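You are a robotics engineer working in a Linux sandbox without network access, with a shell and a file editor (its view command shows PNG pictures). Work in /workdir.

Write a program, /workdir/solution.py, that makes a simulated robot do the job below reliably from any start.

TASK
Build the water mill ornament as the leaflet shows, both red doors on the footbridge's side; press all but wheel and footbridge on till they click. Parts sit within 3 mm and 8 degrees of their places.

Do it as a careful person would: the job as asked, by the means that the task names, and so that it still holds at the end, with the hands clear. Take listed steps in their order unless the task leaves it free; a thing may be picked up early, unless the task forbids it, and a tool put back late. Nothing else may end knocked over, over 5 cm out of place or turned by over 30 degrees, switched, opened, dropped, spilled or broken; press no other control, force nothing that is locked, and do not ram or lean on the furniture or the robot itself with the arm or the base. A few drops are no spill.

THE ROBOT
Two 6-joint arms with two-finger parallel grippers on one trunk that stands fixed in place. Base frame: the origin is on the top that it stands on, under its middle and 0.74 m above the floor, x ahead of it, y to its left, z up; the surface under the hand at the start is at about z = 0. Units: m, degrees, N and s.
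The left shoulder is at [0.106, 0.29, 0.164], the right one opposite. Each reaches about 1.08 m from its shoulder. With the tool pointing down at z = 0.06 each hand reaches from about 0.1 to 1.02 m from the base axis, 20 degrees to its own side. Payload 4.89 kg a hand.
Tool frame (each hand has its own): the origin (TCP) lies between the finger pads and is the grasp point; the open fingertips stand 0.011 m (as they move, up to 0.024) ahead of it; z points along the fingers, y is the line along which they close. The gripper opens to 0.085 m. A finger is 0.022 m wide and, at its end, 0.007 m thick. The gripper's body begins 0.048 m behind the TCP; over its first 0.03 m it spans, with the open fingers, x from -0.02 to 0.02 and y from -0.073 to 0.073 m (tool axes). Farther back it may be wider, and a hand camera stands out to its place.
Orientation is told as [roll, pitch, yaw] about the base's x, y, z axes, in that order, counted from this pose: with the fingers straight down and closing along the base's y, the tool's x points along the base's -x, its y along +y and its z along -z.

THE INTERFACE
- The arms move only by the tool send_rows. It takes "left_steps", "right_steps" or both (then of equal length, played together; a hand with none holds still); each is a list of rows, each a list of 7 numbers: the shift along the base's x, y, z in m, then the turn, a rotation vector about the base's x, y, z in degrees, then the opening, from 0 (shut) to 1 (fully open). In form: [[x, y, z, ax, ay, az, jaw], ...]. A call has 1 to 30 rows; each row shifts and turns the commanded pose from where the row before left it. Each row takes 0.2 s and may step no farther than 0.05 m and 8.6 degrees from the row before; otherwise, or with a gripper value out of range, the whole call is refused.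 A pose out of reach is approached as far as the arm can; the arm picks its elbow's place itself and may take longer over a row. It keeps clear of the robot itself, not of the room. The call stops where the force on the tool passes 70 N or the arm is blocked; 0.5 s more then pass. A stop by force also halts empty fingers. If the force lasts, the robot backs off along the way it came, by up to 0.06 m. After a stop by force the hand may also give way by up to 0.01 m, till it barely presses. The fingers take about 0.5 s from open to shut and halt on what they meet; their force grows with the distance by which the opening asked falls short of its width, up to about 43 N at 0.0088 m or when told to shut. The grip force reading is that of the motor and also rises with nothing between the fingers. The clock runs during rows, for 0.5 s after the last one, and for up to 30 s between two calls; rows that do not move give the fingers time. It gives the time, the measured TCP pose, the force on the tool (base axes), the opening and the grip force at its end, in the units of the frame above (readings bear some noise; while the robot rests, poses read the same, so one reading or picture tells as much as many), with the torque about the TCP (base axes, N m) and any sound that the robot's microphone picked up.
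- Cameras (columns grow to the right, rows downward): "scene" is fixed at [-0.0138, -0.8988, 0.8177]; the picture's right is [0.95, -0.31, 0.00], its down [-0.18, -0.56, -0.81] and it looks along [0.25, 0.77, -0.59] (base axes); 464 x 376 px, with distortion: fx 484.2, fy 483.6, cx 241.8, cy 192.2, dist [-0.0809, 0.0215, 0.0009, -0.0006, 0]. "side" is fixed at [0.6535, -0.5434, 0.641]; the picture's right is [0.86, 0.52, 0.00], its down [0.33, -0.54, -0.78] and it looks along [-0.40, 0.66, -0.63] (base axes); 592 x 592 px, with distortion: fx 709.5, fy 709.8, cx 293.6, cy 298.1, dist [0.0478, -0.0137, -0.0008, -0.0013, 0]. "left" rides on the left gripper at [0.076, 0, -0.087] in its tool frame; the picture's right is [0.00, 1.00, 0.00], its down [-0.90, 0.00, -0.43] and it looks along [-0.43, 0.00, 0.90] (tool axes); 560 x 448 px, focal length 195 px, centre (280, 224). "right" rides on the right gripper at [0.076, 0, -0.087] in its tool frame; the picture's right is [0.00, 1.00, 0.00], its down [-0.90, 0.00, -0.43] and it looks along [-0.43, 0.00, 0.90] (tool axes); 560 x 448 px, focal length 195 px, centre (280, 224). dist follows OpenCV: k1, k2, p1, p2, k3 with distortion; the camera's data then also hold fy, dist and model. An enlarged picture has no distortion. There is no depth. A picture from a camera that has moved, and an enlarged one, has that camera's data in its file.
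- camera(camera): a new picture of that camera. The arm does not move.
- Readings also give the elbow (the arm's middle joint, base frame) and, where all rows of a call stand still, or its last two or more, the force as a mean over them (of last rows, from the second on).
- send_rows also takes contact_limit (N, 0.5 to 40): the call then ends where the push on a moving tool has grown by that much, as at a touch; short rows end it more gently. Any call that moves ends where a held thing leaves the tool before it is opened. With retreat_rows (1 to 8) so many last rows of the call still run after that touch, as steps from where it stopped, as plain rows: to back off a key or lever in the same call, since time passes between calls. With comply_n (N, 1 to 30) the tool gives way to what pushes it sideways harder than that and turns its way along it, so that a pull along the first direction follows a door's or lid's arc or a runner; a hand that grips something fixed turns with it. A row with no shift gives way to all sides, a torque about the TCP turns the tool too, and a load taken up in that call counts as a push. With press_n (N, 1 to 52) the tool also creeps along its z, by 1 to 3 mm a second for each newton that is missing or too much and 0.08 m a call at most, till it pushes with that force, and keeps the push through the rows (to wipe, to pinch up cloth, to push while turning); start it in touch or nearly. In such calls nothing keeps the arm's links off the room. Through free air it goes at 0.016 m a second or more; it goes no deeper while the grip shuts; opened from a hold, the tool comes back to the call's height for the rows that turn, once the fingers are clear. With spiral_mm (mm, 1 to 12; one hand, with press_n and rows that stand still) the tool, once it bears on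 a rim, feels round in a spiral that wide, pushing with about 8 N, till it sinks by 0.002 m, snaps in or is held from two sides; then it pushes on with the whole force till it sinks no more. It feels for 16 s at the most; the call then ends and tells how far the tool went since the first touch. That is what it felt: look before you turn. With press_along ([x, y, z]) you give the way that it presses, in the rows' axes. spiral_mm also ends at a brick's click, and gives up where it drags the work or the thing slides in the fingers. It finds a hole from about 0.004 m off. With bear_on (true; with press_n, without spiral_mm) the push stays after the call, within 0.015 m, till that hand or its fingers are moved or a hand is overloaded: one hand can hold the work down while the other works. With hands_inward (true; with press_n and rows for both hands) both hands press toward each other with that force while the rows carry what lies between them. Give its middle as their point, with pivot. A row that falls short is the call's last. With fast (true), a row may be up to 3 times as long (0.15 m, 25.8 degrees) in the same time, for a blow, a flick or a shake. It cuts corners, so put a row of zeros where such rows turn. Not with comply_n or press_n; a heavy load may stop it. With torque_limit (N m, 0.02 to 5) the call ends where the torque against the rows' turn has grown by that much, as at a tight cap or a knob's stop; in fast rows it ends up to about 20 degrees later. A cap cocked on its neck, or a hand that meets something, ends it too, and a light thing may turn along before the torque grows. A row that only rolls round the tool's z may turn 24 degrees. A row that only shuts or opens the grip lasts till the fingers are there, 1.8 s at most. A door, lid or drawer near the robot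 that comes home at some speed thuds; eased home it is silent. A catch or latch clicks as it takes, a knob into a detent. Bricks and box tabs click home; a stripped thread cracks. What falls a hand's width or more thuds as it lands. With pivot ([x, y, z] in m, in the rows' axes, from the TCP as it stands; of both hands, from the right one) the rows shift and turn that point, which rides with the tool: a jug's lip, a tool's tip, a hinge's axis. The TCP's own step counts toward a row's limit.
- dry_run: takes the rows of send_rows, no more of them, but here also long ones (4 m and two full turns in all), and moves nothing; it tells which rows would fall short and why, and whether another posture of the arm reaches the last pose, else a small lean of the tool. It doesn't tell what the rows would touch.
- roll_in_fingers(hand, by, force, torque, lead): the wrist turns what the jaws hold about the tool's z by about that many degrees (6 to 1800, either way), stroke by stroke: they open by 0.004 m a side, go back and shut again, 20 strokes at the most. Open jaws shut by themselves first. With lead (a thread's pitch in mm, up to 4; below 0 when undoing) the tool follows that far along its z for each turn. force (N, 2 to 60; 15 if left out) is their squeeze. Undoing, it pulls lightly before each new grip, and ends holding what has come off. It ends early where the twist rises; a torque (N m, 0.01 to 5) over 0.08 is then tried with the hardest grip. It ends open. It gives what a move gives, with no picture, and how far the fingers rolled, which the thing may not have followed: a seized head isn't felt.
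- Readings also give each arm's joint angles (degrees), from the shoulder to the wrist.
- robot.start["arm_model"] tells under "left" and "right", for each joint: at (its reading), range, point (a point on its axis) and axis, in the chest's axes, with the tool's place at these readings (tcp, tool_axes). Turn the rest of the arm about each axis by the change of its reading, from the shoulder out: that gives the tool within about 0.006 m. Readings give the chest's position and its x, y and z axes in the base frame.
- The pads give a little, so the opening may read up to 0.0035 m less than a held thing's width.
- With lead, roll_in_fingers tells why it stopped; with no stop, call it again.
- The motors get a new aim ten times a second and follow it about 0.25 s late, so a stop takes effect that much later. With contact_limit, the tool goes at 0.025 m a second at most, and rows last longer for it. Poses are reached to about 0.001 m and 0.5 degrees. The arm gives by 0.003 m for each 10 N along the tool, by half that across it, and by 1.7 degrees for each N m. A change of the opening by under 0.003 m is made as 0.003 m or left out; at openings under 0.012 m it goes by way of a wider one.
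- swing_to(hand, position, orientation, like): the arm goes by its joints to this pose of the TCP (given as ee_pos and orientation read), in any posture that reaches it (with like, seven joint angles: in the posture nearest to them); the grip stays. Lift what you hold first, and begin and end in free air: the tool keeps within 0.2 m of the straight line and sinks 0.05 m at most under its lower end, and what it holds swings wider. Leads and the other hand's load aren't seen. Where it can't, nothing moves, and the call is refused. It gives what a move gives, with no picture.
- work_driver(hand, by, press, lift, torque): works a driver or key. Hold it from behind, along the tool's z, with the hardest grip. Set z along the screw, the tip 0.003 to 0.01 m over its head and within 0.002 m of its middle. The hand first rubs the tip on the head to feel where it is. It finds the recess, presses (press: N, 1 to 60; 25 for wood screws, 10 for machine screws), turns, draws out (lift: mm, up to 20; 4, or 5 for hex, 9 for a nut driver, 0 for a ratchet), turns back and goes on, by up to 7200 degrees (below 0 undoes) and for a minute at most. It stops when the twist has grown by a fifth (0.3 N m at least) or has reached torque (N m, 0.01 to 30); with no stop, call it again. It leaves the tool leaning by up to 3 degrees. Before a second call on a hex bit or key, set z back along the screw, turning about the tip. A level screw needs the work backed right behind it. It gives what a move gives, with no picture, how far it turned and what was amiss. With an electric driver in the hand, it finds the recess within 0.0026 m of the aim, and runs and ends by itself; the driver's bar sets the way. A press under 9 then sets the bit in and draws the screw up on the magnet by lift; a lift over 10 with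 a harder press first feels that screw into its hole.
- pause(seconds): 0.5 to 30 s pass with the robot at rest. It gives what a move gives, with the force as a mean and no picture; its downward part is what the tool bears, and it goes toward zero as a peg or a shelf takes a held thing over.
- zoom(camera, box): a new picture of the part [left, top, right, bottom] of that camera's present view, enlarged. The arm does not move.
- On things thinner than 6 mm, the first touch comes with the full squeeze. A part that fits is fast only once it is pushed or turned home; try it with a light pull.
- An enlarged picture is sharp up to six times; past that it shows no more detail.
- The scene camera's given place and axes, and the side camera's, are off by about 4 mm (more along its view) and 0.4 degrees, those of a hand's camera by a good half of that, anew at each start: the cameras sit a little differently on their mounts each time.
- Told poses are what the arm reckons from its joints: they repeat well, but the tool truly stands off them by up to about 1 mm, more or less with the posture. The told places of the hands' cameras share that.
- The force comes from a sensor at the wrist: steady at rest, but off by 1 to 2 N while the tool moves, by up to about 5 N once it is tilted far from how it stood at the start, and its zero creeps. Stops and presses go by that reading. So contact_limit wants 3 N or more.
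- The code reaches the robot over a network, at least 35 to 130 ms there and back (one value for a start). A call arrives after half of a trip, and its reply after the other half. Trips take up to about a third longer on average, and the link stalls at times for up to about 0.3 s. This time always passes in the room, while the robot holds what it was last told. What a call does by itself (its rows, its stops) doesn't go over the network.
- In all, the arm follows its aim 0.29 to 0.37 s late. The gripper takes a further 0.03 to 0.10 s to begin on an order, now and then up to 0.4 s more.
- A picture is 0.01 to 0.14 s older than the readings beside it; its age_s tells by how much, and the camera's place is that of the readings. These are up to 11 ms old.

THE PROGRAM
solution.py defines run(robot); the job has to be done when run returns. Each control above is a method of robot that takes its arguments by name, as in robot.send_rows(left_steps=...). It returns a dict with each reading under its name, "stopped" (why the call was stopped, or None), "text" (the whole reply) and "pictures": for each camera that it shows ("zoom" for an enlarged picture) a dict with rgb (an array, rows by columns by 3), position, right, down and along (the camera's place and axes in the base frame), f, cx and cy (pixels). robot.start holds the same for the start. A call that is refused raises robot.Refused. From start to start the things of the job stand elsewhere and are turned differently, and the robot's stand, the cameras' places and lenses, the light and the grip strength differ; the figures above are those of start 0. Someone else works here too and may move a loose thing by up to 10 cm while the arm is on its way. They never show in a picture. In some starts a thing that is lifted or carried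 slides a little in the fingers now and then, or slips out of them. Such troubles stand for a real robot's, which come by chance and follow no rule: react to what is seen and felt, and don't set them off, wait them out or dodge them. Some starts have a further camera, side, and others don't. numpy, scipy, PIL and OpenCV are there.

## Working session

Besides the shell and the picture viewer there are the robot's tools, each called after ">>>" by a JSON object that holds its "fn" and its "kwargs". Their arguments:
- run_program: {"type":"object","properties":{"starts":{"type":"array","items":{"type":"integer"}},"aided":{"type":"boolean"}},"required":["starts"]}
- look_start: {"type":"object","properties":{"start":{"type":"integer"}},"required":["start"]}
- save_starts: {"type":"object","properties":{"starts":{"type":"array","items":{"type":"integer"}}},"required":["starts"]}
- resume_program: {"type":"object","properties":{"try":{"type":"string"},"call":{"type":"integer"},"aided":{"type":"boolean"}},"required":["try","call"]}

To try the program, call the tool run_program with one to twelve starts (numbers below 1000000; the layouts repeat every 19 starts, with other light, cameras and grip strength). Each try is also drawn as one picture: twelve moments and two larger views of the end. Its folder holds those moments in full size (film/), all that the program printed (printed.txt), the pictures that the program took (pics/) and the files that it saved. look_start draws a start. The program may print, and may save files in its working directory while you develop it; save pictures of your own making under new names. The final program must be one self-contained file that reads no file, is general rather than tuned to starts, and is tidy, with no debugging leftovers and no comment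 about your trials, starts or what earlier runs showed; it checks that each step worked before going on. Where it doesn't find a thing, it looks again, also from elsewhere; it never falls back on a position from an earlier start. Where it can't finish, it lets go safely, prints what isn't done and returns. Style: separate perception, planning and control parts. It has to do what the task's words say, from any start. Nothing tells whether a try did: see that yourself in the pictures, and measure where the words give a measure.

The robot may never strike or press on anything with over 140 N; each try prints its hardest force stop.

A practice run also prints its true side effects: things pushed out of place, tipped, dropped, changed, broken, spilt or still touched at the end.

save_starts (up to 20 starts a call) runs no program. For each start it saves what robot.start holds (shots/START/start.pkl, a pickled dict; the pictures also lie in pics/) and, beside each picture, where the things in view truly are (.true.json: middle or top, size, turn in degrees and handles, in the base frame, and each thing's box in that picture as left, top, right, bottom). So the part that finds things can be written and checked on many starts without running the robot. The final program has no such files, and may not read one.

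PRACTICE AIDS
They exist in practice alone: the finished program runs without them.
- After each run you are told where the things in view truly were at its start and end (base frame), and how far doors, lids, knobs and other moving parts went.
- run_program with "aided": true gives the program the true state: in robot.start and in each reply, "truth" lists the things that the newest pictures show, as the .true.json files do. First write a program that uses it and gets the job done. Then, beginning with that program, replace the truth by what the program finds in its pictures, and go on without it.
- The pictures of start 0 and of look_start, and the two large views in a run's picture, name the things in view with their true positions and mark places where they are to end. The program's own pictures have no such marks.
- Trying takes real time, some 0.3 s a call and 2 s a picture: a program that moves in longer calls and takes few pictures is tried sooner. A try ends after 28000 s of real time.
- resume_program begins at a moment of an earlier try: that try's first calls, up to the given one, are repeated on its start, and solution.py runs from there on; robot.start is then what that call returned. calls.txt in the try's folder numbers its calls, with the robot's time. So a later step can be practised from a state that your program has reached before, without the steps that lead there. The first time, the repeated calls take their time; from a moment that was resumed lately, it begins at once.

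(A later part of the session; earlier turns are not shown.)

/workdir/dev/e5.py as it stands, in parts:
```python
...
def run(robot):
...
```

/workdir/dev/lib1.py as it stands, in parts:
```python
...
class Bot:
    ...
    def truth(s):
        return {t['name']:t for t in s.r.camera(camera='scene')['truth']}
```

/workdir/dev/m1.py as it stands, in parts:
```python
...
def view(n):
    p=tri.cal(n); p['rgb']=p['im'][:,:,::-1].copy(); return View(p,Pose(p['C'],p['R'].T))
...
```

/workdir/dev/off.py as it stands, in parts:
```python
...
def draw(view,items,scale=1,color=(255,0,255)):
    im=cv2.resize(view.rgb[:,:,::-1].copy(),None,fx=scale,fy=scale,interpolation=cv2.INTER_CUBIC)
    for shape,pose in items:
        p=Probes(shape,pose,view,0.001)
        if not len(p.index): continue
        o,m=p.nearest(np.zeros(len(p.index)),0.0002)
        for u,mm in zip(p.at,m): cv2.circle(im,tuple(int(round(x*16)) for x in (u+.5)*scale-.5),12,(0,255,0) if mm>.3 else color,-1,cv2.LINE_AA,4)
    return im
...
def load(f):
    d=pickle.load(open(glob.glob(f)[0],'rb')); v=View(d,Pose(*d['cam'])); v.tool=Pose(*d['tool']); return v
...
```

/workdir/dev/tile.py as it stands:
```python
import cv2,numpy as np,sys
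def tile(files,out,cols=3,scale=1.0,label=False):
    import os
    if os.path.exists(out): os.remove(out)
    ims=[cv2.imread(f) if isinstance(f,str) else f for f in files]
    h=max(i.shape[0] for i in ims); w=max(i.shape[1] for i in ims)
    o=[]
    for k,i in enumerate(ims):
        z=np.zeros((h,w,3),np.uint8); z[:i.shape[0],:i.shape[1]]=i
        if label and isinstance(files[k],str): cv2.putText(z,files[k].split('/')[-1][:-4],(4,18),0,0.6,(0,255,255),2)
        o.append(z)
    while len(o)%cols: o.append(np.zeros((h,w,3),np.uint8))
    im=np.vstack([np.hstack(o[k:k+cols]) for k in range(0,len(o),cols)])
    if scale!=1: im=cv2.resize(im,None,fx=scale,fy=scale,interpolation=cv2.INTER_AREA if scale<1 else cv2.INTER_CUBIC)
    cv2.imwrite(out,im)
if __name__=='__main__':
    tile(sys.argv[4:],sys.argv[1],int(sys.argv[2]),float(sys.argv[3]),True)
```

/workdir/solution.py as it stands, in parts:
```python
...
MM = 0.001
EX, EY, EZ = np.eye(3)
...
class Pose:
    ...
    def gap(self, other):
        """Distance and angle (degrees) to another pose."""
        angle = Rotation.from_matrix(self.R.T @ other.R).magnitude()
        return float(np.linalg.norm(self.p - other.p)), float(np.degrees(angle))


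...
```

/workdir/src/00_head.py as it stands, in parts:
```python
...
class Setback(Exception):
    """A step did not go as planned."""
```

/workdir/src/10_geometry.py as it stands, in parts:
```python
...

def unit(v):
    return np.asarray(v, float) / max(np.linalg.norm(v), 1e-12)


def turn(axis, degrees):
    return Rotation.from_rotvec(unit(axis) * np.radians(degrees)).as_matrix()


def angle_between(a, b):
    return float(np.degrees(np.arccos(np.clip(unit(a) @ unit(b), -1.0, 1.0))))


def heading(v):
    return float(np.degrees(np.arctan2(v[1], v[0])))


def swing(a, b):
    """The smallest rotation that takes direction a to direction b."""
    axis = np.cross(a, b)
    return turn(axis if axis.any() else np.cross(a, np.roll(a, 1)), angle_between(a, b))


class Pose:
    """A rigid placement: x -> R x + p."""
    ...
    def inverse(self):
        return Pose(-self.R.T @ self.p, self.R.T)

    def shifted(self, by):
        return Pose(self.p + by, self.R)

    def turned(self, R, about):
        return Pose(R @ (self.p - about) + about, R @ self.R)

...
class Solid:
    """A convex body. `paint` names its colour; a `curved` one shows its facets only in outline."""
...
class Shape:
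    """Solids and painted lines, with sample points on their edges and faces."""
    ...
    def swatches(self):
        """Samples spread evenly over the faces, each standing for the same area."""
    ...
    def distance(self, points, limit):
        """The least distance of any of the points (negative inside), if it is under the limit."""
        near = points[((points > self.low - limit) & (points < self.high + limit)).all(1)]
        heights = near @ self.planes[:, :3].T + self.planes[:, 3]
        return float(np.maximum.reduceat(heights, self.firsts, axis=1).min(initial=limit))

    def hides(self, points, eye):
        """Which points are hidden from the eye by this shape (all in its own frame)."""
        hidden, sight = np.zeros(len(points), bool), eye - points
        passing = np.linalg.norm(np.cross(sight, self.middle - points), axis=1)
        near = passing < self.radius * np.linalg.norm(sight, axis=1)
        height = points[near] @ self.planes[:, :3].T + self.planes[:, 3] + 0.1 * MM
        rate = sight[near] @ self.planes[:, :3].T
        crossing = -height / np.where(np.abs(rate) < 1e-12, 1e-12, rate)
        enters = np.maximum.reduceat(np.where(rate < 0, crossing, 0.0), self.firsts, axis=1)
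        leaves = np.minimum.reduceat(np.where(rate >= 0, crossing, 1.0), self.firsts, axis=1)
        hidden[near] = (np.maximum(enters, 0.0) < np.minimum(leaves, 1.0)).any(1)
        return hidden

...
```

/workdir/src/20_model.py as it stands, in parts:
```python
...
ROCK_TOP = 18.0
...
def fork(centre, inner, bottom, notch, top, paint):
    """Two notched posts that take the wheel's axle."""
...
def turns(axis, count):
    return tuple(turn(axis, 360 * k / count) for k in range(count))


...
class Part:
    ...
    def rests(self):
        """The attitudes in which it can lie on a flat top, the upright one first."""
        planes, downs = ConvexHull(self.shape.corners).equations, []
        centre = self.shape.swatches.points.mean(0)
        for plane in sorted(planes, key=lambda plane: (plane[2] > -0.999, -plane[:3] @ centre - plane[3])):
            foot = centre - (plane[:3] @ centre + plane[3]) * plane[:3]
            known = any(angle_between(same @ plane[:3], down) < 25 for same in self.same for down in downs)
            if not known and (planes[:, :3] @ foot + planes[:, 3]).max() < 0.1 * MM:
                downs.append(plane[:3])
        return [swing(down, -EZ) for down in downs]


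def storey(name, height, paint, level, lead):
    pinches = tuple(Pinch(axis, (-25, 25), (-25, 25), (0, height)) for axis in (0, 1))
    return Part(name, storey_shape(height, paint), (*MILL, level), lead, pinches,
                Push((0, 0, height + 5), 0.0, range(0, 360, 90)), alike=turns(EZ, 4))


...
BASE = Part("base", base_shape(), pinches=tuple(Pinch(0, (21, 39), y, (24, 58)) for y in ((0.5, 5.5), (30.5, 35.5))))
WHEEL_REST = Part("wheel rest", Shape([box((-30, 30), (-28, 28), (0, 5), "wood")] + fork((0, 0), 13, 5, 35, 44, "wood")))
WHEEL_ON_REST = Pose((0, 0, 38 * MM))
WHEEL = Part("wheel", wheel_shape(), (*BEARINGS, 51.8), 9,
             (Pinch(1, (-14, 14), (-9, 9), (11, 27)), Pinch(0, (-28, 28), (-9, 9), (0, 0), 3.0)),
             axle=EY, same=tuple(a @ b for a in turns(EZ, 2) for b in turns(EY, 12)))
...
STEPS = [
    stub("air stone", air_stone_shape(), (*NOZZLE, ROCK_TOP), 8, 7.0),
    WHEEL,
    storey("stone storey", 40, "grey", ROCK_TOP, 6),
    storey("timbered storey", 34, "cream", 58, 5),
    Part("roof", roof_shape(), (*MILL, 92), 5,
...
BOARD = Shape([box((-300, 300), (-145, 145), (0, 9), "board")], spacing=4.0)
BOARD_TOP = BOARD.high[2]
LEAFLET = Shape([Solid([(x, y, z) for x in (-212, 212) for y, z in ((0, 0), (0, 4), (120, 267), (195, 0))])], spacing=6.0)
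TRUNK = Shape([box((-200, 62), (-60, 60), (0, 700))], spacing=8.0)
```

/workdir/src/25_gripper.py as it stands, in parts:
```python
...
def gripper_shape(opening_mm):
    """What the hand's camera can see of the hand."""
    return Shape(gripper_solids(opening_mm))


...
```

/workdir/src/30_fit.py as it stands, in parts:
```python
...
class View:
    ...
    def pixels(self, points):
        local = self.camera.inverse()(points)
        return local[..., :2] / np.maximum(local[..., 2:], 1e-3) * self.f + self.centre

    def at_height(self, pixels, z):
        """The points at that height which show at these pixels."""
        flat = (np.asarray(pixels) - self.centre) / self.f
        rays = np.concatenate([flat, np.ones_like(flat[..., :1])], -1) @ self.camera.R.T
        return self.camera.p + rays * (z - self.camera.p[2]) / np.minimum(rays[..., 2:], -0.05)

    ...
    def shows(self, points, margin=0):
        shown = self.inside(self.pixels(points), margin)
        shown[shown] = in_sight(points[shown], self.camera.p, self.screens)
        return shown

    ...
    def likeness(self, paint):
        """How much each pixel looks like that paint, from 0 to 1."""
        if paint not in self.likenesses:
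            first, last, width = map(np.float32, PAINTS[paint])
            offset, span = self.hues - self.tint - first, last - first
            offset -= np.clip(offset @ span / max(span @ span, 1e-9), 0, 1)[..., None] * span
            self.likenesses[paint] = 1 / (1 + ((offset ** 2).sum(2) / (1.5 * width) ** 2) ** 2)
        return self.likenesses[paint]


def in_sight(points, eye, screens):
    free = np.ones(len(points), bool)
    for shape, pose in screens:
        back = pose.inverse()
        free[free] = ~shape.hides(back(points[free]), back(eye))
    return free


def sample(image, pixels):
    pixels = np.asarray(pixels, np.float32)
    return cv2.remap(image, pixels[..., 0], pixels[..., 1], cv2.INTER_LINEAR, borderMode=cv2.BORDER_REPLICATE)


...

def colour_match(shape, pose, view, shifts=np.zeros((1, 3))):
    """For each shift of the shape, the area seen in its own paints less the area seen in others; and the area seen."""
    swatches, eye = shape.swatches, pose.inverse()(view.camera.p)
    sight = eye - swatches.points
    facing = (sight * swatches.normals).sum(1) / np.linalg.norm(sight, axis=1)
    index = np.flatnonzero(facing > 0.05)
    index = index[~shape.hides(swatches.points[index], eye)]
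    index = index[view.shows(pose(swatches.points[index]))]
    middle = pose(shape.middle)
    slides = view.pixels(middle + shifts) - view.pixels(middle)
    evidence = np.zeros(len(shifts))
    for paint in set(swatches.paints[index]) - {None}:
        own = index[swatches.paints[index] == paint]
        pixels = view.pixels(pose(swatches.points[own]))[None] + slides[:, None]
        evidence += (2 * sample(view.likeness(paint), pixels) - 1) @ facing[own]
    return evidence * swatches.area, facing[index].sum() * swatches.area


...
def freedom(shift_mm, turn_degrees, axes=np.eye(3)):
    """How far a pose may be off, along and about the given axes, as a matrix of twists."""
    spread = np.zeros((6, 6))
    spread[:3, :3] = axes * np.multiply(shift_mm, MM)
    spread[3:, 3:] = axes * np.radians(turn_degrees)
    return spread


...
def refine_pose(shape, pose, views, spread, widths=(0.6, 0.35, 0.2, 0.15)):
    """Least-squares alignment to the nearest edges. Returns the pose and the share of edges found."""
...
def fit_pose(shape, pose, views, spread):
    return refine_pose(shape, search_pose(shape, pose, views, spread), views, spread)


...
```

```bash
cd /workdir && python3 - <<'E'
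s=open('/workdir/src/20_model.py').read()
i,j=s.index('        planes, downs = ConvexHull'),s.index('def storey(name')
s=s[:i]+'''        corners, downs = self.shape.corners - self.shape.swatches.points.mean(0), []
        for *down, offset in sorted(ConvexHull(corners).equations, key=lambda face: (face[2] > -0.999, -face[3])):
            nudged = np.array([swing(EZ, down) @ spin @ turn(EX, 12) @ EZ for spin in turns(EZ, 12)])
            steady = (corners @ nudged.T).max(0).min() > -offset - 0.1 * MM
            if steady and not any(angle_between(same @ down, known) < 25 for same in self.same for known in downs):
                downs.append(down)
        return [swing(down, -EZ) for down in downs]


'''+s[j:]
open('/workdir/src/20_model.py','w').write(s)
E
cat > src/40_scene.py <<'E'
# ---------------------------------------------------------------------------
# Perception: finding things in an overview
# ---------------------------------------------------------------------------

class Scene:
    """What is known of the things on the table."""

    def __init__(self):
        self.board = self.leaflet = None
        self.clutter = []
        self.poses = {}
        self.built, self.clicked = [], set()

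    def seat(self, part):
        return self.poses[BASE] @ Pose(np.multiply(part.seat, MM))

    def place(self, part, pose):
        """Notes a new pose; what is built on the base goes along with it."""
        self.poses[part] = pose
        self.poses.update({built: self.seat(built) for built in self.built})

    def bodies(self, *left_out):
        fixed = [(TRUNK, Pose()), (BOARD, self.board), (LEAFLET, self.leaflet)] + self.clutter
        return fixed + [(part.shape, pose) for part, pose in self.poses.items() if part not in left_out]

    def board_margin(self, points):
        """How far inside the board's edges these points lie."""
        return (BOARD.high - np.abs(self.board.inverse()(points)))[..., :2].min(-1)

    def floor(self, part, point):
        """Height of what a part whose middle is over this point would lie on."""
        if part is not BASE and BASE in self.poses:
            over = self.poses[BASE].inverse()(point) * [1, 1, 0] + 0.5 * ROCK_TOP * MM * EZ
            if BASE.shape.distance(over[None], 1 * MM) < 0:
                return self.poses[BASE](over * [1, 1, 2])[2]
        return BOARD_TOP if self.board_margin(point) > -3 * MM or part is BASE else 0.0

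    def set_down(self, part, attitude, point):
        """The part's pose when it lies in that attitude with its middle over the point."""
        pose = Pose(point - attitude @ part.shape.middle, attitude)
        return pose.shifted((self.floor(part, point) - pose(part.shape.corners)[:, 2].min()) * EZ)

    def misfit(self, part):
        """Distance and angle between a part and its seat."""
        pose, seat = self.poses[part], self.seat(part)
        if part.axle is not None and not part.leafy:
            axles = pose.R @ part.axle, seat.R @ part.axle
            return pose.gap(seat)[0], min(angle_between(axles[0], same @ axles[1]) for same in part.same)
        return min((pose.gap(seat @ Pose(R=same)) for same in part.same), key=lambda gap: gap[1])


def find_tint(view):
    """The board's hue in this camera's pictures: that of the commonest pale blue."""
    hues, tint = view.hues[::3, ::3].reshape(-1, 2), np.array([-0.13, 0.04])
    for reach in (0.16, 0.08, 0.05):
        near = np.linalg.norm(hues - tint, axis=1) < reach
        if near.mean() < 0.01:
            raise Setback("the board is not in sight")
        tint = np.median(hues[near], 0)
    return tint


def find_board(view):
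    """The board's pose, its y axis pointing away from the robot."""
    mask = cv2.morphologyEx(np.uint8(view.likeness("board") > 0.5), cv2.MORPH_OPEN, np.ones((3, 3)))
    labels, _ = ndimage.label(mask)
    sizes = np.bincount(labels[labels > 0], minlength=2)
    points = view.at_height(np.argwhere(sizes[labels] > 0.1 * sizes.max())[:, ::-1], BOARD_TOP)[:, :2]
    points = points[np.linalg.norm(points - np.median(points, 0), axis=1) < 1.4 * BOARD.radius]
    centre, sides, angle = cv2.minAreaRect(np.float32(points))
    if np.abs(np.sort(sides)[::-1] - 2 * BOARD.high[:2]).max() > 0.03:
        raise Setback("the board is not wholly in sight")
    yaw = (angle + (90 if sides[0] < sides[1] else 0)) % 180 - 180
    return fit_pose(BOARD, Pose((*centre, 0), turn(EZ, yaw)), [view], freedom((3, 3, 0.05), (0.01, 0.01, 0.5)))[0]


def find_leaflet(view, board):
    """The pose of the leaflet's foot: the line beyond the board where the paper begins."""
    step = 1.5 * MM
    grid = np.dstack([*np.meshgrid(np.arange(-0.33, 0.33, step), np.arange(0.14, 0.3, step)), np.zeros((107, 440))])
    found = []
    for yaw in range(-8, 9):
        frame = board @ Pose(R=turn(EZ, yaw))
        paper = sample(view.likeness("paper"), view.pixels(frame(grid)))
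        rise = ndimage.uniform_filter(paper[2:] - paper[:-2], (1, round(2 * LEAFLET.high[0] / step)), mode="constant")
        row, column = np.unravel_index(rise.argmax(), rise.shape)
        found.append((rise.max(), frame @ Pose(grid[row + 1, column])))
    strength, pose = max(found, key=lambda item: item[0])
    if strength < 0.2:
        raise Setback("the leaflet is not in sight")
    return pose


def find_clutter(view, scene):
    """Mounds that stand for whatever else lies beside the board."""
    step = 3 * MM
    across, along = np.meshgrid(np.arange(-0.5, 0.5, step), np.arange(-0.2, 0.25, step))
    grid = scene.board(np.dstack([across, along, np.full_like(along, 1 * MM)]))
    odd = sample(np.maximum(view.likeness("table"), view.likeness("board")), view.pixels(grid)) < 0.1
    odd[odd] = view.shows(grid[odd]) & in_sight(grid[odd], view.camera.p, scene.bodies())
    labels, count = ndimage.label(ndimage.binary_opening(odd, np.ones((5, 5))))
    mounds = []
    for label in range(1, count + 1):
        foot = grid[labels == label]
        if len(foot) * step ** 2 > 0.004:
            foot = foot[ConvexHull(foot[:, :2]).vertices]
            top = (foot + foot.mean(0)) / 2 + 0.08 * EZ
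            mounds.append((Shape([Solid(np.vstack([foot, top]) / MM)], spacing=6.0), Pose()))
    return mounds


def likely_places(part, view, scene, count=3):
    """Points where a patch of the part's paint and size stands out from its surroundings."""
    shrink, height = 3, BOARD_TOP + min(part.shape.high - part.shape.low) / 2
    paint = "water" if part is BASE else part.shape.solids[0].paint
    likeness = cv2.resize(view.likeness(paint), None, fx=1 / shrink, fy=1 / shrink, interpolation=cv2.INTER_AREA)
    size = min(0.3 * part.shape.radius, 0.012) * view.f / (view.camera.p[2] - height) / shrink
    standout = cv2.GaussianBlur(likeness, (0, 0), size) - cv2.GaussianBlur(likeness, (0, 0), 3 * size)
    peaks = np.argwhere((standout == ndimage.maximum_filter(standout, int(4 * size) | 1)) & (standout > 0.06))
    points = view.at_height((peaks[np.argsort(-standout[tuple(peaks.T)])][:, ::-1] + 0.5) * shrink, height)
    before_leaflet = np.abs(scene.leaflet.inverse()(points)[:, :2] - [0, 0.5]) > [LEAFLET.high[0] + 0.03, 0.49]
    return points[(scene.board_margin(points) > -0.2) & before_leaflet.any(1) & view.shows(points + 0.05 * EZ)][:count]


def slide(part, pose, view, reach):
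    """The level shift of a pose that suits the picture's colours best, and how well."""
    grid = np.array(list(itertools.product(np.linspace(-1, 1, 9), np.linspace(-1, 1, 9), [0])))
    for span in (reach, reach / 4):
        evidence, _ = colour_match(part.shape, pose, view, grid * span)
        pose = pose.shifted(grid[evidence.argmax()] * span)
    return evidence.max(), pose


def judge(part, pose, view, spread):
    """Fits a guessed pose to the picture. Returns a merit (under 0 where the part is not), and the pose."""
    pose, share = fit_pose(part.shape, pose, [view], spread)
    (evidence,), area = colour_match(part.shape, pose, view)
    return share + 0.5 * evidence / max(area, 1e-9) - 0.35, pose


def locate(part, view, scene):
    """The part's pose, or None where the overview does not show it."""
    guesses = []
    for point in likely_places(part, view, scene):
        for rest in part.rests if part in STEPS else part.rests[:1]:
            tries = [slide(part, scene.set_down(part, spin @ rest, point), view, 0.4 * part.shape.radius)
                     for spin in turns(EZ, 36 if part is BASE else 24)]
            guesses.append(max(tries, key=lambda item: item[0]))
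    poses = [scene.set_down(part, pose.R, pose(part.shape.middle))
             for _, pose in sorted(guesses, key=lambda item: -item[0])[:4]]
    if part is WHEEL and WHEEL_REST in scene.poses:
        poses.append(scene.poses[WHEEL_REST] @ WHEEL_ON_REST)
    verdicts = [judge(part, pose, view, freedom((2, 2, 0.5), (1.5, 1.5, 4))) for pose in poses]
    merit, pose = max(verdicts, key=lambda item: item[0], default=(-1, None))
    return pose if merit > 0 else None
E
cat > dev/t1.py <<'E'
from off import *
import time
TN={'base':'ornament rock base','stone storey':'stone mill storey','timbered storey':'timbered mill storey','roof':'mill roof','wheel':'mill wheel','air stone':'air stone','green plant':'green plastic plant','red plant':'red plastic plant','wheel rest':'wooden wheel rest'}
def survey(d,verbose=True):
    w=load(d+'/v001*.pkl'); w.tint=np.float32(find_tint(w)); b0=find_board(w)
    v=load(d+'/v002*.pkl'); v.tint=w.tint; v.screens=[(gripper_shape(85),v.tool)]; t=pickle.load(open(d+'/truth.pkl','rb'))
    sc=Scene(); sc.board=find_board(v); sc.leaflet=find_leaflet(v,sc.board)
    tb=t['blue project board']; tl=t['water mill leaflet']
    out=[d[-2:],'board %.0f/%.0f'%(np.linalg.norm(b0.p[:2]-tb['centre'][:2])*1e3,np.linalg.norm(sc.board.p[:2]-tb['centre'][:2])*1e3),'leaf %s %.0f'%(np.round((sc.leaflet([0,.0965,0])-tl['centre'])[:2]*1e3),heading(sc.leaflet.R[:,0])-tl['yaw'])]
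    t0=time.time()
    for p in [BASE,WHEEL_REST]+STEPS:
        P=locate(p,v,sc); tt=t[TN.get(p.name,p.name)]
        if P is None: out.append(p.name[:5]+' NONE'); continue
        sc.poses[p]=P; e=np.linalg.norm(P(p.shape.middle)-tt['centre'])*1e3
        out.append('%s %.0f/%.0f/%.2f'%(p.name[:3],e,angle_between(P.R[:,2],EZ)-tt['tilt'],judge(p,P,v,freedom(.3,.3))[0]))
    sc.clutter=find_clutter(v,sc)
    if verbose: print(' '.join(out),len(sc.clutter),'%.1fs'%(time.time()-t0))
    return sc,v
if __name__=='__main__':
    ims=[]; scs={}
    for d in sorted(glob.glob('/workdir/runs/01[23]_start*')):
        sc,v=survey(d)
        scs[d[-2:]]=({p.name:(P.p,P.R) for p,P in sc.poses.items()},(sc.board.p,sc.board.R),(sc.leaflet.p,sc.leaflet.R),[s.corners for s,_ in sc.clutter])
        v.screens=[]; ims.append(draw(v,sc.bodies()[1:]))
    pickle.dump(scs,open('/workdir/dev/scenes.pkl','wb'))
    for k in range(0,len(ims),4): tile(ims[k:k+4],'/workdir/view/s%d.png'%(k//4),2,0.75)
E
cd dev; python3 t1.py
```

```text
25 board 1/1 leaf [1. 0.] 0 bas 3/1/0.38 whe 3/1/0.15 air 1/4/0.40 whe 2/2/0.56 sto 3/176/0.47 tim 3/179/0.59 roo 1/1/0.43 chi 330/-2/0.16 foo 1/1/0.36 gre 1/1/0.55 red 1/-4/0.41 1 20.5s
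19 board 3/4 leaf [3. 1.] 0 bas 4/1/0.42 whe 4/1/0.23 air 3/6/0.32 whe 4/1/0.48 sto 2/1/0.54 tim 2/179/0.71 roo 2/0/0.51 chi 2/-2/0.29 foo 2/1/0.33 gre 3/-2/0.45 red 10/-15/0.25 1 18.2s
20 board 1/0 leaf [1. 1.] 1 bas 2/0/0.52 whe 1/1/0.18 air 2/-2/0.38 whe 8/20/0.63 sto 1/0/0.47 tim 4/178/0.69 roo 1/0/0.50 chi 1/4/0.31 foo 1/1/0.39 gre 1/-0/0.59 red 1/-1/0.53 1 18.8sTraceback (most recent call last):
  File "/workdir/dev/t1.py", line 22, in <module>
    sc,v=survey(d)
         ~~~~~~^^^
  File "/workdir/dev/t1.py", line 5, in survey
    w=load(d+'/v001*.pkl'); w.tint=np.float32(find_tint(w)); b0=find_board(w)
                                                                ~~~~~~~~~~^^^
  File "src", line 734, in find_board
off.Setback: the board is not wholly in sight
```

```bash
cd /workdir/dev; python3 - <<'E'
from t1 import *
import cProfile,pstats
ims=[]
for s in ('22','27','31'):
    w=load('/workdir/runs/013_start%s/v001*.pkl'%s); w.tint=np.float32(find_tint(w)); print(w.tint)
    ims+= [w.rgb[:,:,::-1]]; ims.append(cv2.cvtColor(np.uint8(w.likeness('board')*255),cv2.COLOR_GRAY2BGR))
tile(ims[0::2]+ims[1::2],'/workdir/view/a.png',3,0.8)
cProfile.run("survey('/workdir/runs/012_start25')",'/tmp/prof'); pstats.Stats('/tmp/prof').sort_stats('tottime').print_stats(8)
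E
```

```text
[-0.0008 -0.0325]
[-0.1047 -0.0012]
[-0.1428  0.0174]
25 board 1/1 leaf [1. 0.] 0 bas 3/1/0.38 whe 3/1/0.15 air 1/4/0.40 whe 2/2/0.56 sto 3/176/0.47 tim 3/179/0.59 roo 1/1/0.43 chi 330/-2/0.16 foo 1/1/0.36 gre 1/1/0.55 red 1/-4/0.41 1 23.7s
Wed Dec 30 05:56:33 2026    /tmp/prof

         4786197 function calls (4783880 primitive calls) in 24.249 seconds

   Ordered by: internal time
   List reduced from 450 to 8 due to restriction <8>

   ncalls  tottime  percall  cumtime  percall filename:lineno(function)
    11312    4.880    0.000    9.859    0.001 src:181(hides)
     5310    3.886    0.001   16.965    0.003 src:570(colour_match)
    25183    3.250    0.000    3.250    0.000 {method 'reduceat' of 'numpy.ufunc' objects}
     8255    1.519    0.000    1.519    0.000 {remap}
    89048    1.287    0.000    1.287    0.000 {method 'reduce' of 'numpy.ufunc' objects}
      448    0.705    0.002    1.059    0.002 src:556(scores)
```

View /workdir/view/a.png

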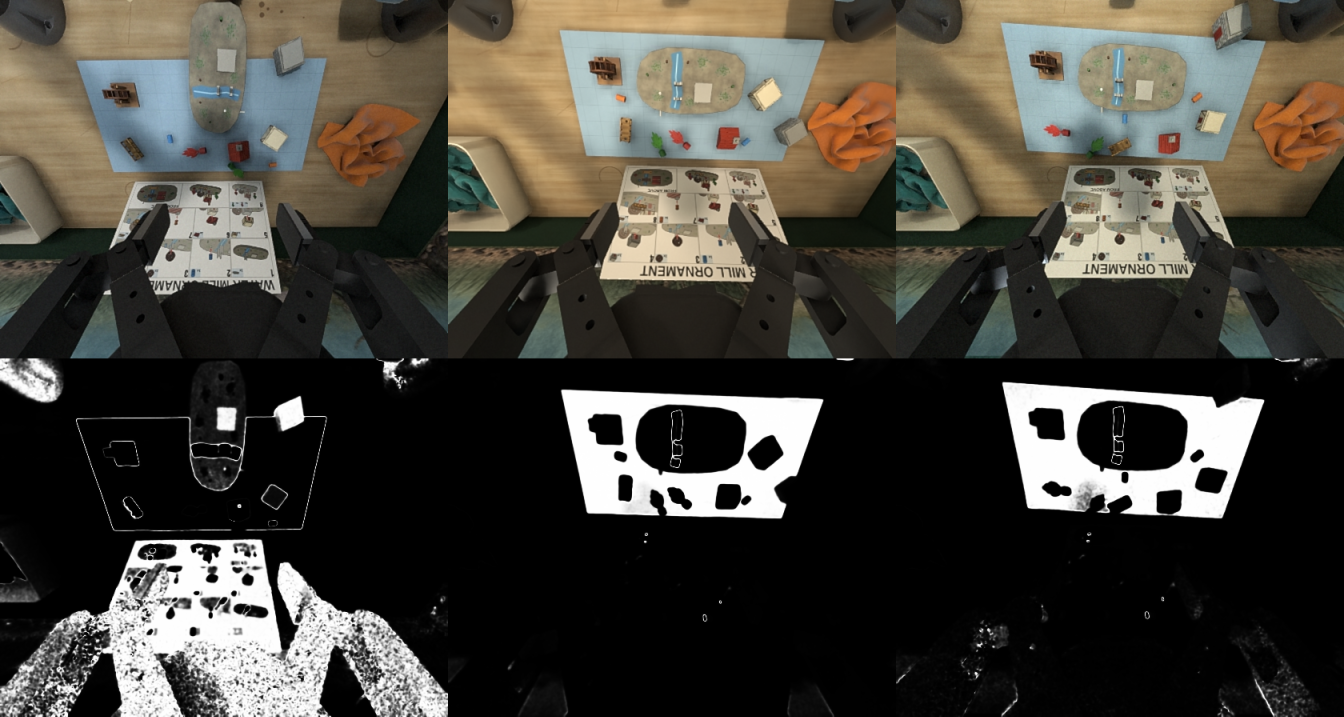

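```bash
cd /workdir && python3 - <<'E'
s=open('/workdir/src/40_scene.py').read()
i,j=s.index('def find_tint'),s.index('def find_board')
s=s[:i]+'''def find_tint(view):
    """The board's hue in this camera's pictures: the bluest that covers a good part of the picture."""
    hues = view.hues[view.rgb[..., 1] > 40]
    counts, levels, _ = np.histogram2d(*hues.T, bins=100, range=[(-0.5, 0.5)] * 2)
    common = levels[np.argwhere(49 * ndimage.uniform_filter(counts, 7) > 0.03 * view.rgb[..., 1].size)]
    if not len(common):
        raise Setback("the board is not in sight")
    tint = common[np.argmax(common @ [-1, 1])]
    for _ in range(3):
        tint = np.median(hues[np.linalg.norm(hues - tint, axis=1) < 0.06], 0)
    return tint


'''+s[j:]
i=s.index('def find_clutter')
s=s[:i]+'''def find_clutter(view, board):
    """Mounds that stand for whatever large, coloured things lie beside the board."""
    step = 3 * MM
    across, along = np.meshgrid(np.arange(-0.6, 0.6, step), np.arange(-0.2, 0.25, step))
    grid = board(np.dstack([across, along, 0 * along]))
    plain = np.max([view.likeness(paint) for paint in ("table", "board", "rock", "grey")], 0)
    odd = (sample(plain, view.pixels(grid)) < 0.1) & (np.abs(across) > BOARD.high[0] + 0.01)
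    odd[odd] = view.shows(grid[odd])
    labels, count = ndimage.label(ndimage.binary_opening(odd, np.ones((3, 3))))
    mounds = []
    for foot in (grid[labels == label] for label in range(1, count + 1)):
        if len(foot) * step ** 2 > 0.006:
            foot = foot[ConvexHull(foot[:, :2]).vertices]
            top = (foot + foot.mean(0)) / 2 + 0.09 * EZ
            mounds.append((Shape([Solid(np.vstack([foot, top]) / MM)], spacing=6.0), Pose()))
    return mounds


def likely_places(part, view, scene, count=3):
    """Points where a patch of the part's paint and size stands out from its surroundings."""
    shrink, height = 3, BOARD_TOP + min(part.shape.high - part.shape.low) / 2
    paint = "water" if part is BASE else part.shape.solids[0].paint
    likeness = cv2.resize(view.likeness(paint), None, fx=1 / shrink, fy=1 / shrink, interpolation=cv2.INTER_AREA)
    size = min(0.3 * part.shape.radius, 0.012) * view.f / (view.camera.p[2] - height) / shrink
    standout = cv2.GaussianBlur(likeness, (0, 0), size) - 1.3 * cv2.GaussianBlur(likeness, (0, 0), 3 * size)
    peaks = np.argwhere((standout == ndimage.maximum_filter(standout, int(4 * size) | 1)) & (standout > 0.05))
    points = view.at_height((peaks[np.argsort(-standout[tuple(peaks.T)])][:, ::-1] + 0.5) * shrink, height)
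    hiding = view.screens + scene.clutter + [(LEAFLET, scene.leaflet)]
    return points[(scene.board_margin(points) > -0.2) & in_sight(points * [1, 1, 0], view.camera.p, hiding)][:count]


def slide(part, pose, view, reach):
    """How well the picture's colours bear out the best level shift of a pose, and the shifted pose."""
    shifts = reach * np.array(list(itertools.product(np.linspace(-1, 1, 9), np.linspace(-1, 1, 9), [0])))
    evidence, _ = colour_match(part.shape, pose, view, shifts, skip=3)
    return evidence.max(), pose.shifted(shifts[evidence.argmax()])


def agreement(shape, pose, views):
    """From 1 where the shape shows wholly in its own paints to -1 where it does not at all."""
    evidence, area = np.sum([np.r_[colour_match(shape, pose, view)] for view in views], 0)
    return evidence / max(area, 1e-9)


def locate(part, view, scene):
    """The part's pose, or None where the overview does not show it."""
    rests, guesses = part.rests if part in STEPS else part.rests[:1], []
    for point, rest in itertools.product(likely_places(part, view, scene), rests):
        tries = [slide(part, scene.set_down(part, spin @ rest, point), view, 0.35 * part.shape.radius)
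                 for spin in turns(EZ, 24)]
        _, pose = max(tries, key=first)
        evidence, pose = max((slide(part, pose.turned(turn(EZ, yaw), pose(part.shape.middle)), view, 0.08 * part.shape.radius)
                              for yaw in (-5, 0, 5)), key=first)
        guesses.append((evidence, scene.set_down(part, pose.R, pose(part.shape.middle))))
    poses = [pose for _, pose in sorted(guesses, key=first, reverse=True)[:4]]
    if part is WHEEL and WHEEL_REST in scene.poses:
        poses.append(scene.poses[WHEEL_REST] @ WHEEL_ON_REST)
    verdicts = [(0.0, None)]
    for guess in poses:
        pose, share = fit_pose(part.shape, guess, [view], freedom((2, 2, 0.5), (1.5, 1.5, 3)))
        unusual = 0.15 if guess.R[2, 2] < -0.5 else 0.0
        verdicts.append((share + 0.5 * agreement(part.shape, pose, [view]) - 0.3 - unusual, pose))
    return max(verdicts, key=first)[1]
'''
s=s.replace('key=lambda item: item[0]','key=first')
open('/workdir/src/40_scene.py','w').write(s)
s=open('/workdir/src/30_fit.py').read()
s=s.replace('shifts=np.zeros((1, 3))):','shifts=np.zeros((1, 3)), skip=1):').replace('index = np.flatnonzero(facing > 0.05)\n','index = np.flatnonzero(facing > 0.05)[::skip]\n').replace('return evidence * swatches.area, facing[index].sum() * swatches.area','return evidence * swatches.area * skip, facing[index].sum() * swatches.area * skip')
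s=s.replace('first, last, width = map','start, end, width = map').replace('self.tint - first, last - first','self.tint - start, end - start')
open('/workdir/src/30_fit.py','w').write(s)
s=open('/workdir/src/10_geometry.py').read()
s=s.replace('''def unit(v):''','''def first(items):
    return items[0]


def unit(v):''')
s=s.replace('''        passing = np.linalg.norm(np.cross(sight, self.middle - points), axis=1)
        near = passing < self.radius * np.linalg.norm(sight, axis=1)
''','''        centre = eye - self.middle
        near = centre @ centre - (sight @ centre) ** 2 / (sight ** 2).sum(1) < self.radius ** 2
''')
open('/workdir/src/10_geometry.py','w').write(s)
s=open('/workdir/src/20_model.py').read()
s=s.replace('''            if steady and not any(angle_between(same @ down, known) < 25 for same in self.same for known in downs):
''','''            twins = [a @ b @ down for a in self.same for b in self.alike]
            if steady and not any(angle_between(twin, known) < 25 for twin in twins for known in downs):
''')
open('/workdir/src/20_model.py','w').write(s)
s=open('/workdir/dev/t1.py').read()
s=s.replace("sc.leaflet=find_leaflet(v,sc.board)","sc.leaflet=find_leaflet(v,sc.board); w.screens=[(gripper_shape(85),w.tool)]; sc.clutter=find_clutter(w,b0)").replace("    sc.clutter=find_clutter(v,sc)\n","").replace("judge(p,P,v,freedom(.3,.3))[0]","refine_pose(p.shape,P,[v],freedom(.3,.3))[1]+.5*agreement(p.shape,P,[v])-.3")
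open('/workdir/dev/t1.py','w').write(s)
E
cd dev; python3 - <<'E'
from off import *
for p in [BASE,WHEEL_REST]+STEPS:
    print(p.name,[np.round(R.T@-EZ,2).tolist() for R in p.rests])
E
OMP_NUM_THREADS=1 python3 t1.py
```

```text
base [[0.0, 0.0, -1.0], [-0.02, -0.49, 0.87], [-0.24, -0.09, 0.97], [-0.12, 0.7, 0.71], [-0.04, 1.0, -0.0], [-0.02, -1.0, -0.0]]
wheel rest [[0.0, 0.0, -1.0], [0.88, 0.0, 0.47], [-0.88, 0.0, 0.47], [0.0, -0.97, 0.25], [0.0, 0.97, 0.25], [0.0, 0.0, 1.0]]
air stone [[0.0, 0.0, -1.0], [-0.79, -0.61, 0.0]]
wheel [[0.12, 0.9, -0.41], [0.0, 1.0, -0.0], [0.29, 0.0, -0.96]]
stone storey [[0.0, 0.0, -1.0], [0.0, 0.0, 1.0], [0.0, -1.0, 0.01]]
timbered storey [[0.0, 0.0, -1.0], [0.0, 0.0, 1.0], [0.0, -1.0, -0.0]]
roof [[0.0, 0.0, -1.0], [0.0, 0.76, 0.65], [-1.0, 0.0, -0.0]]
chimney pot [[0.0, 0.0, -1.0], [0.61, -0.79, -0.03]]
footbridge [[0.0, 0.0, -1.0], [0.0, 0.0, 1.0], [0.0, -1.0, -0.0], [1.0, 0.0, -0.0]]
green plant [[0.0, 0.0, -1.0], [-0.13, -0.98, 0.14], [-0.98, -0.13, -0.13]]
red plant [[0.0, 0.0, -1.0], [-0.13, -0.98, 0.14], [-0.98, -0.13, -0.13]]
25 board 1/1 leaf [1. 0.] 0 bas 3/1/0.43 wheel NONE air 1/-2/0.41 whe 8/20/0.60 sto 2/1/0.48 tim 2/1/0.53 roo 1/1/0.49 chi 323/-83/0.10 foo 1/2/0.39 gre 1/0/0.60 red 1/-4/0.47 1 6.2s
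19 board 3/4 leaf [3. 1.] 0 bas 4/1/0.47 whe 4/1/0.26 air 2/-8/0.43 whe 4/1/0.56 sto 3/1/0.60 tim 2/179/0.77 roo 2/0/0.57 chi 4/-0/0.16 foo 2/1/0.36 gre 2/-2/0.52 red 2/0/0.31 1 4.8s
20 board 1/0 leaf [1. 1.] 1 bas 2/0/0.57 whe 2/3/0.05 air 2/-2/0.43 whe 9/15/0.60 sto 1/0/0.52 tim 2/2/0.64 roo 1/0/0.55 chi 2/4/0.43 foo 2/2/0.43 gre 1/-0/0.65 red 1/-0/0.57 1 5.2s
22 board 2/2 leaf [ 3. -1.] 0 bas 2/1/0.43 whe 3/3/0.11 air 2/-1/0.32 whe 11/17/0.60 sto 1/1/0.64 tim 1/1/0.57 roo 2/1/0.50 chi 186/-5/0.24 foo 3/1/0.39 gre 4/-4/0.35 red 9/-22/0.44 1 4.6s
23 board 2/3 leaf [4. 0.] -0 bas 3/1/0.46 whe 2/2/0.04 air 4/8/0.38 whe 10/14/0.54 sto 3/90/0.61 tim 3/1/0.53 roo 4/1/0.51 chi 3/-1/0.24 foo 4/1/0.44 gre 3/-2/0.55 red 4/-1/0.51 1 3.9s
24 board 3/5 leaf [1. 1.] -0 bas 6/1/0.40 whe 3/2/0.09 air 1/2/0.34 whe 10/16/0.44 sto 3/0/0.43 tim 3/180/0.74 roo 2/1/0.47 chi 4/-81/0.26 foo 2/1/0.39 gre 2/-4/0.37 red 2/-1/0.46 1 3.9s
26 board 3/3 leaf [1. 0.] 0 bas 3/0/0.50 whe 4/0/0.24 air 3/0/0.42 whe 3/0/0.66 sto 3/0/0.59 tim 6/102/0.58 roo 2/0/0.56 chi 7/-83/0.33 foo 2/1/0.29 gre 1/-5/0.38 red 3/-2/0.40 1 4.1s
27 board 3/1 leaf [2. 1.] -1 bas 4/2/0.50 whe 2/2/0.11 air 3/-2/0.38 whe 9/19/0.49 sto 3/0/0.62 tim 2/179/0.78 roo 3/1/0.56 chi 1/3/0.27 foo 1/3/0.29 gre 1/-1/0.59 red 2/-2/0.54 1 5.5s
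28 board 1/1 leaf [1. 1.] -0 bas 2/2/0.49 whe 2/0/0.27 air 3/4/0.31 whe 2/1/0.63 sto 1/0/0.53 tim 1/1/0.58 roo 2/0/0.48 chi 342/1/0.21 foo 3/1/0.38 gre 11/-13/0.38 red 2/-1/0.56 1 4.0s
29 board 1/1 leaf [ 2. -1.] 0 bas 5/-0/0.48 whe 4/3/0.09 air 2/-3/0.38 whe 10/19/0.66 sto 5/1/0.58 tim 5/2/0.62 roo 5/0/0.64 chi 3/-1/0.19 foo 3/3/0.59 gre 2/-2/0.50 red 8/-24/0.49 1 4.0s
31 board 1/1 leaf [3. 1.] -0 bas 3/0/0.41 whe 2/3/0.06 air 1/3/0.35 whe 9/17/0.61 sto 8/-4/0.41 tim 3/3/0.44 roo 1/0/0.49 chi 1/0/0.30 foo 1/1/0.23 gre 1/-0/0.44 red 2/-1/0.48 1 5.5s
33 board 3/4 leaf [ 4. -2.] -0 bas 3/1/0.49 whe 4/2/0.08 air 3/4/0.32 whe 12/13/0.51 sto 2/1/0.54 tim 3/1/0.61 roo 3/0/0.55 chi 3/-3/0.44 foo 4/1/0.51 gre 4/-1/0.52 red 5/1/0.51 1 4.1s
34 board 2/3 leaf [ 1. -3.] 0 bas 3/1/0.52 whe 3/1/0.27 air 3/-0/0.36 whe 3/6/0.57 sto 5/91/0.52 tim 5/178/0.67 roo 3/1/0.57 chi 2/4/0.37 foo 4/1/0.37 gre 5/8/0.33 red 3/-2/0.43 1 3.9s
```

```bash
cd /workdir/dev; python3 - <<'E'
from t1 import *
ims=[]
S=pickle.load(open('scenes.pkl','rb'))
for d in ('012_start25','013_start22','013_start28','013_start26'):
    w=load('/workdir/runs/%s/v001*.pkl'%d); v=load('/workdir/runs/%s/v002*.pkl'%d); v.tint=np.float32(find_tint(w))
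    t=pickle.load(open('/workdir/runs/%s/truth.pkl'%d,'rb'))
    P=Pose(*S[d[-2:]][0]['chimney pot']); pot=STEPS[5]
    print(P.p,t['chimney pot']['centre'])
    for c in (P(pot.shape.middle),np.array(t['chimney pot']['centre'])):
        u=v.pixels(c).astype(int); sl=np.s_[max(u[1]-40,0):u[1]+40,max(u[0]-40,0):u[0]+40]
        ims.append(cv2.resize(v.rgb[sl][:,:,::-1],None,fx=3,fy=3)); ims.append(cv2.resize(cv2.cvtColor(np.uint8(v.likeness('orange')[sl]*255),cv2.COLOR_GRAY2BGR),None,fx=3,fy=3))
        print('  ',v.rgb[u[1],u[0]],v.hues[u[1],u[0]]-v.tint)
tile(ims,'/workdir/view/a.png',4,1)
E
```

```text
[0.3622 0.3425 0.0003] [0.358, 0.019, 0.016]
   [120  64  27] [ 0.7059 -0.7909]
   [162  93  43] [ 0.6581 -0.6923]
[0.329  0.2964 0.0065] [0.431, 0.15, 0.016]
   [135  75  36] [ 0.7261 -0.7519]
   [144  85  44] [ 0.6907 -0.6956]
[0.3758 0.297  0.0069] [0.484, -0.022, 0.016]
   [143  76  33] [ 0.7137 -0.7724]
   [111  60  26] [ 0.6907 -0.7518]
[0.4544 0.0514 0.0094] [0.46, 0.053, 0.016]
   [97 51 21] [ 0.6902 -0.7554]
   [97 54 26] [ 0.6899 -0.7547]
```

View /workdir/view/a.png

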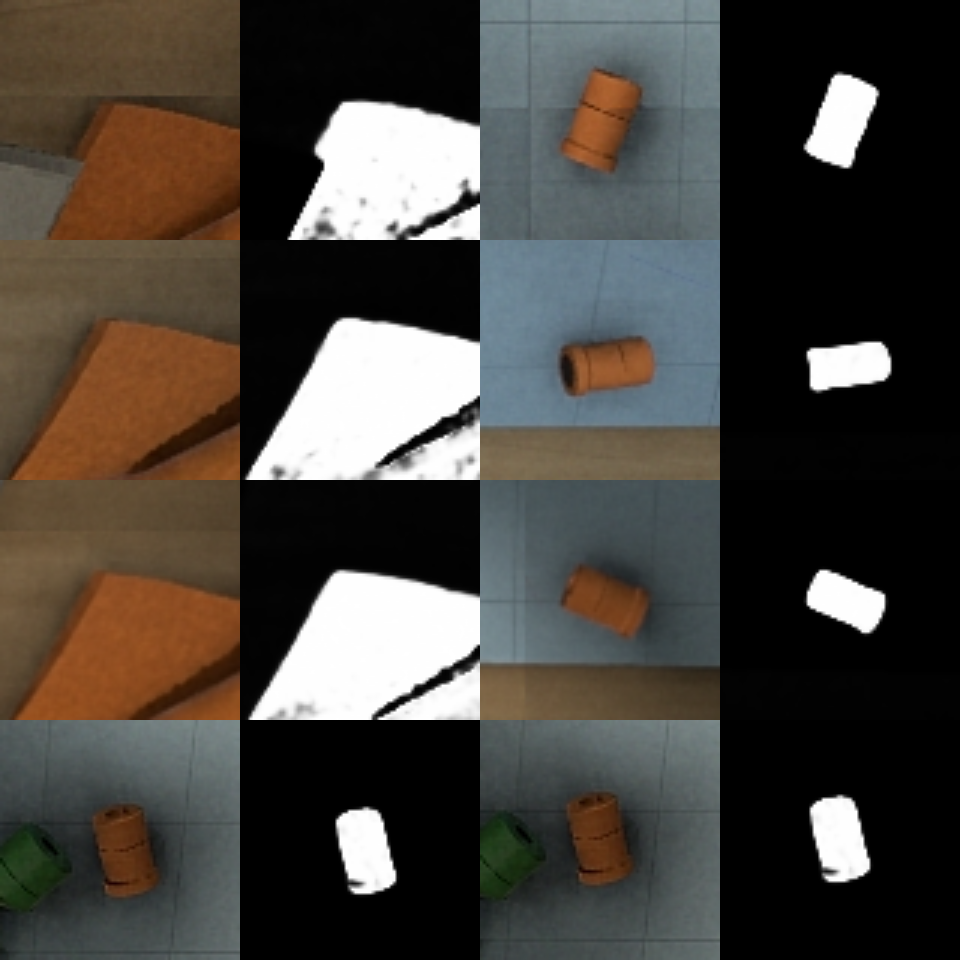

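```bash
cd /workdir && python3 - <<'E'
s=open('/workdir/src/40_scene.py').read()
i=s.index('    poses = [pose for _, pose in sorted(guesses')
s=s[:i]+'''    guesses = [(pose, 0.0 if part.axle is EZ or (pose.R[2, 2] > 0.99 and part is not WHEEL) else 0.3)
               for _, pose in sorted(guesses, key=first, reverse=True)[:5]]
    if part is WHEEL and WHEEL_REST in scene.poses:
        guesses += [(scene.poses[WHEEL_REST] @ WHEEL_ON_REST @ Pose(R=spin), 0.0) for spin in turns(EZ, 4)[:2]]
    fits = [fit_pose(part.shape, pose, [view], freedom((2, 2, 0.5), (1.5, 1.5, 3))) for pose, _ in guesses]
    colours = [colour_match(part.shape, pose, view) for pose, _ in fits]
    verdicts = []
    for (_, oddity), (pose, share), ((evidence,), area) in zip(guesses, fits, colours):
        if share > 0.2 and evidence > 0.1 * area:
            verdicts.append((share + evidence / max(area for _, area in colours) - oddity, pose))
    return max(verdicts, key=first, default=(0, None))[1]
'''
open('/workdir/src/40_scene.py','w').write(s)
s=open('/workdir/src/20_model.py').read()
s=s.replace('fork((0, 0), 13, 5, 35, 44, "wood")','fork((0, 0), 13, 5, 35, 44, None)')
open('/workdir/src/20_model.py','w').write(s)
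E
cd dev; OMP_NUM_THREADS=1 python3 t1.py
```

```text
25 board 1/1 leaf [1. 0.] 0 bas 3/1/0.43 whe 3/2/0.12 air 1/-2/0.41 whe 1/1/0.62 sto 2/1/0.48 tim 2/1/0.53 roo 1/1/0.49 chi 6/-1/0.09 foo 1/2/0.39 gre 1/0/0.60 red 1/-4/0.47 1 8.4s
19 board 3/4 leaf [3. 1.] 0 bas 4/1/0.47 whe 3/2/0.16 air 2/-8/0.43 whe 4/3/0.52 sto 3/1/0.60 tim 3/1/0.55 roo 2/0/0.57 chi 4/-0/0.16 foo 2/1/0.36 gre 2/-2/0.52 red 2/0/0.31 1 6.1s
20 board 1/0 leaf [1. 1.] 1 bas 2/0/0.57 whe 3/3/0.11 air 2/-2/0.43 whe 2/1/0.68 sto 1/0/0.52 tim 2/2/0.64 roo 1/0/0.55 chi 2/4/0.43 foo 2/2/0.43 gre 1/-0/0.65 red 1/-0/0.57 1 5.8s
22 board 2/2 leaf [ 3. -1.] 0 bas 2/1/0.43 whe 4/3/0.19 air s NONE whe 4/3/0.59 sto 1/1/0.64 tim 1/1/0.57 roo 2/1/0.50 chi 1/-1/0.23 foo 3/1/0.39 gre 4/-4/0.35 red 2/1/0.38 1 5.8s
23 board 2/3 leaf [4. 0.] -0 bas 3/1/0.46 whe 2/2/0.12 air 4/8/0.38 whe 2/1/0.52 sto 3/1/0.57 tim 3/1/0.53 roo 4/1/0.51 chimn NONE foo 4/1/0.44 gre 3/-2/0.55 red 4/-1/0.51 1 6.4s
24 board 3/5 leaf [1. 1.] -0 bas 6/1/0.40 whe 3/2/0.16 air 1/2/0.34 whe 5/0/0.53 sto 3/0/0.43 tim 3/0/0.54 roo 2/1/0.47 chi 4/-81/0.26 foo 2/1/0.39 gre 2/-4/0.37 red 2/-1/0.46 1 6.3s
26 board 3/3 leaf [1. 0.] 0 bas 3/0/0.50 whe 3/3/0.14 air 3/0/0.42 whe 3/4/0.66 sto 3/0/0.59 tim 3/2/0.54 roo 2/0/0.56 chi 2/-2/0.32 foo 2/1/0.29 gre 1/-5/0.38 red 3/-2/0.40 1 6.3s
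27 board 3/1 leaf [2. 1.] -1 bas 4/2/0.50 whe 2/2/0.17 air 3/-2/0.38 whe 2/4/0.61 sto 3/0/0.62 tim 3/2/0.61 roo 3/1/0.56 chi 1/3/0.27 foo 1/3/0.29 gre 1/-1/0.59 red 2/-2/0.54 1 5.2s
28 board 1/1 leaf [1. 1.] -0 bas 2/2/0.49 whe 4/3/0.14 air s NONE whe 4/4/0.60 sto 1/0/0.53 tim 1/1/0.58 roo 2/0/0.48 chi 4/2/0.12 foo 3/1/0.38 gre 2/-9/0.36 red 2/-1/0.56 1 6.7s
29 board 1/1 leaf [ 2. -1.] 0 bas 5/-0/0.48 whe 4/3/0.16 air 2/-3/0.38 whe 4/4/0.58 sto 5/1/0.58 tim 5/2/0.62 roo 5/0/0.64 chi 3/-1/0.19 foo 3/3/0.59 gre 2/-2/0.50 red 3/-2/0.46 1 5.5s
31 board 1/1 leaf [3. 1.] -0 bas 3/0/0.41 whe 2/2/0.13 air 1/3/0.35 whe 1/1/0.60 sto 8/-4/0.41 tim 3/3/0.44 roo 1/0/0.49 chi 1/0/0.30 foo 1/1/0.23 gre 1/-0/0.44 red 2/-1/0.48 1 7.0s
33 board 3/4 leaf [ 4. -2.] -0 bas 3/1/0.49 whe 4/2/0.14 air 3/4/0.32 whe 5/3/0.57 sto 2/1/0.54 tim 3/1/0.61 roo 3/0/0.55 chi 3/-3/0.44 foo 4/1/0.51 gre 4/-1/0.52 red 5/1/0.51 1 5.9s
34 board 2/3 leaf [ 1. -3.] 0 bas 3/1/0.52 whe 2/3/0.17 air 3/-0/0.36 whe 1/1/0.51 sto 3/2/0.49 tim 3/1/0.53 roo 3/1/0.57 chi 2/4/0.37 foo 4/1/0.37 gre 5/8/0.33 red 3/-2/0.43 1 6.2s
```

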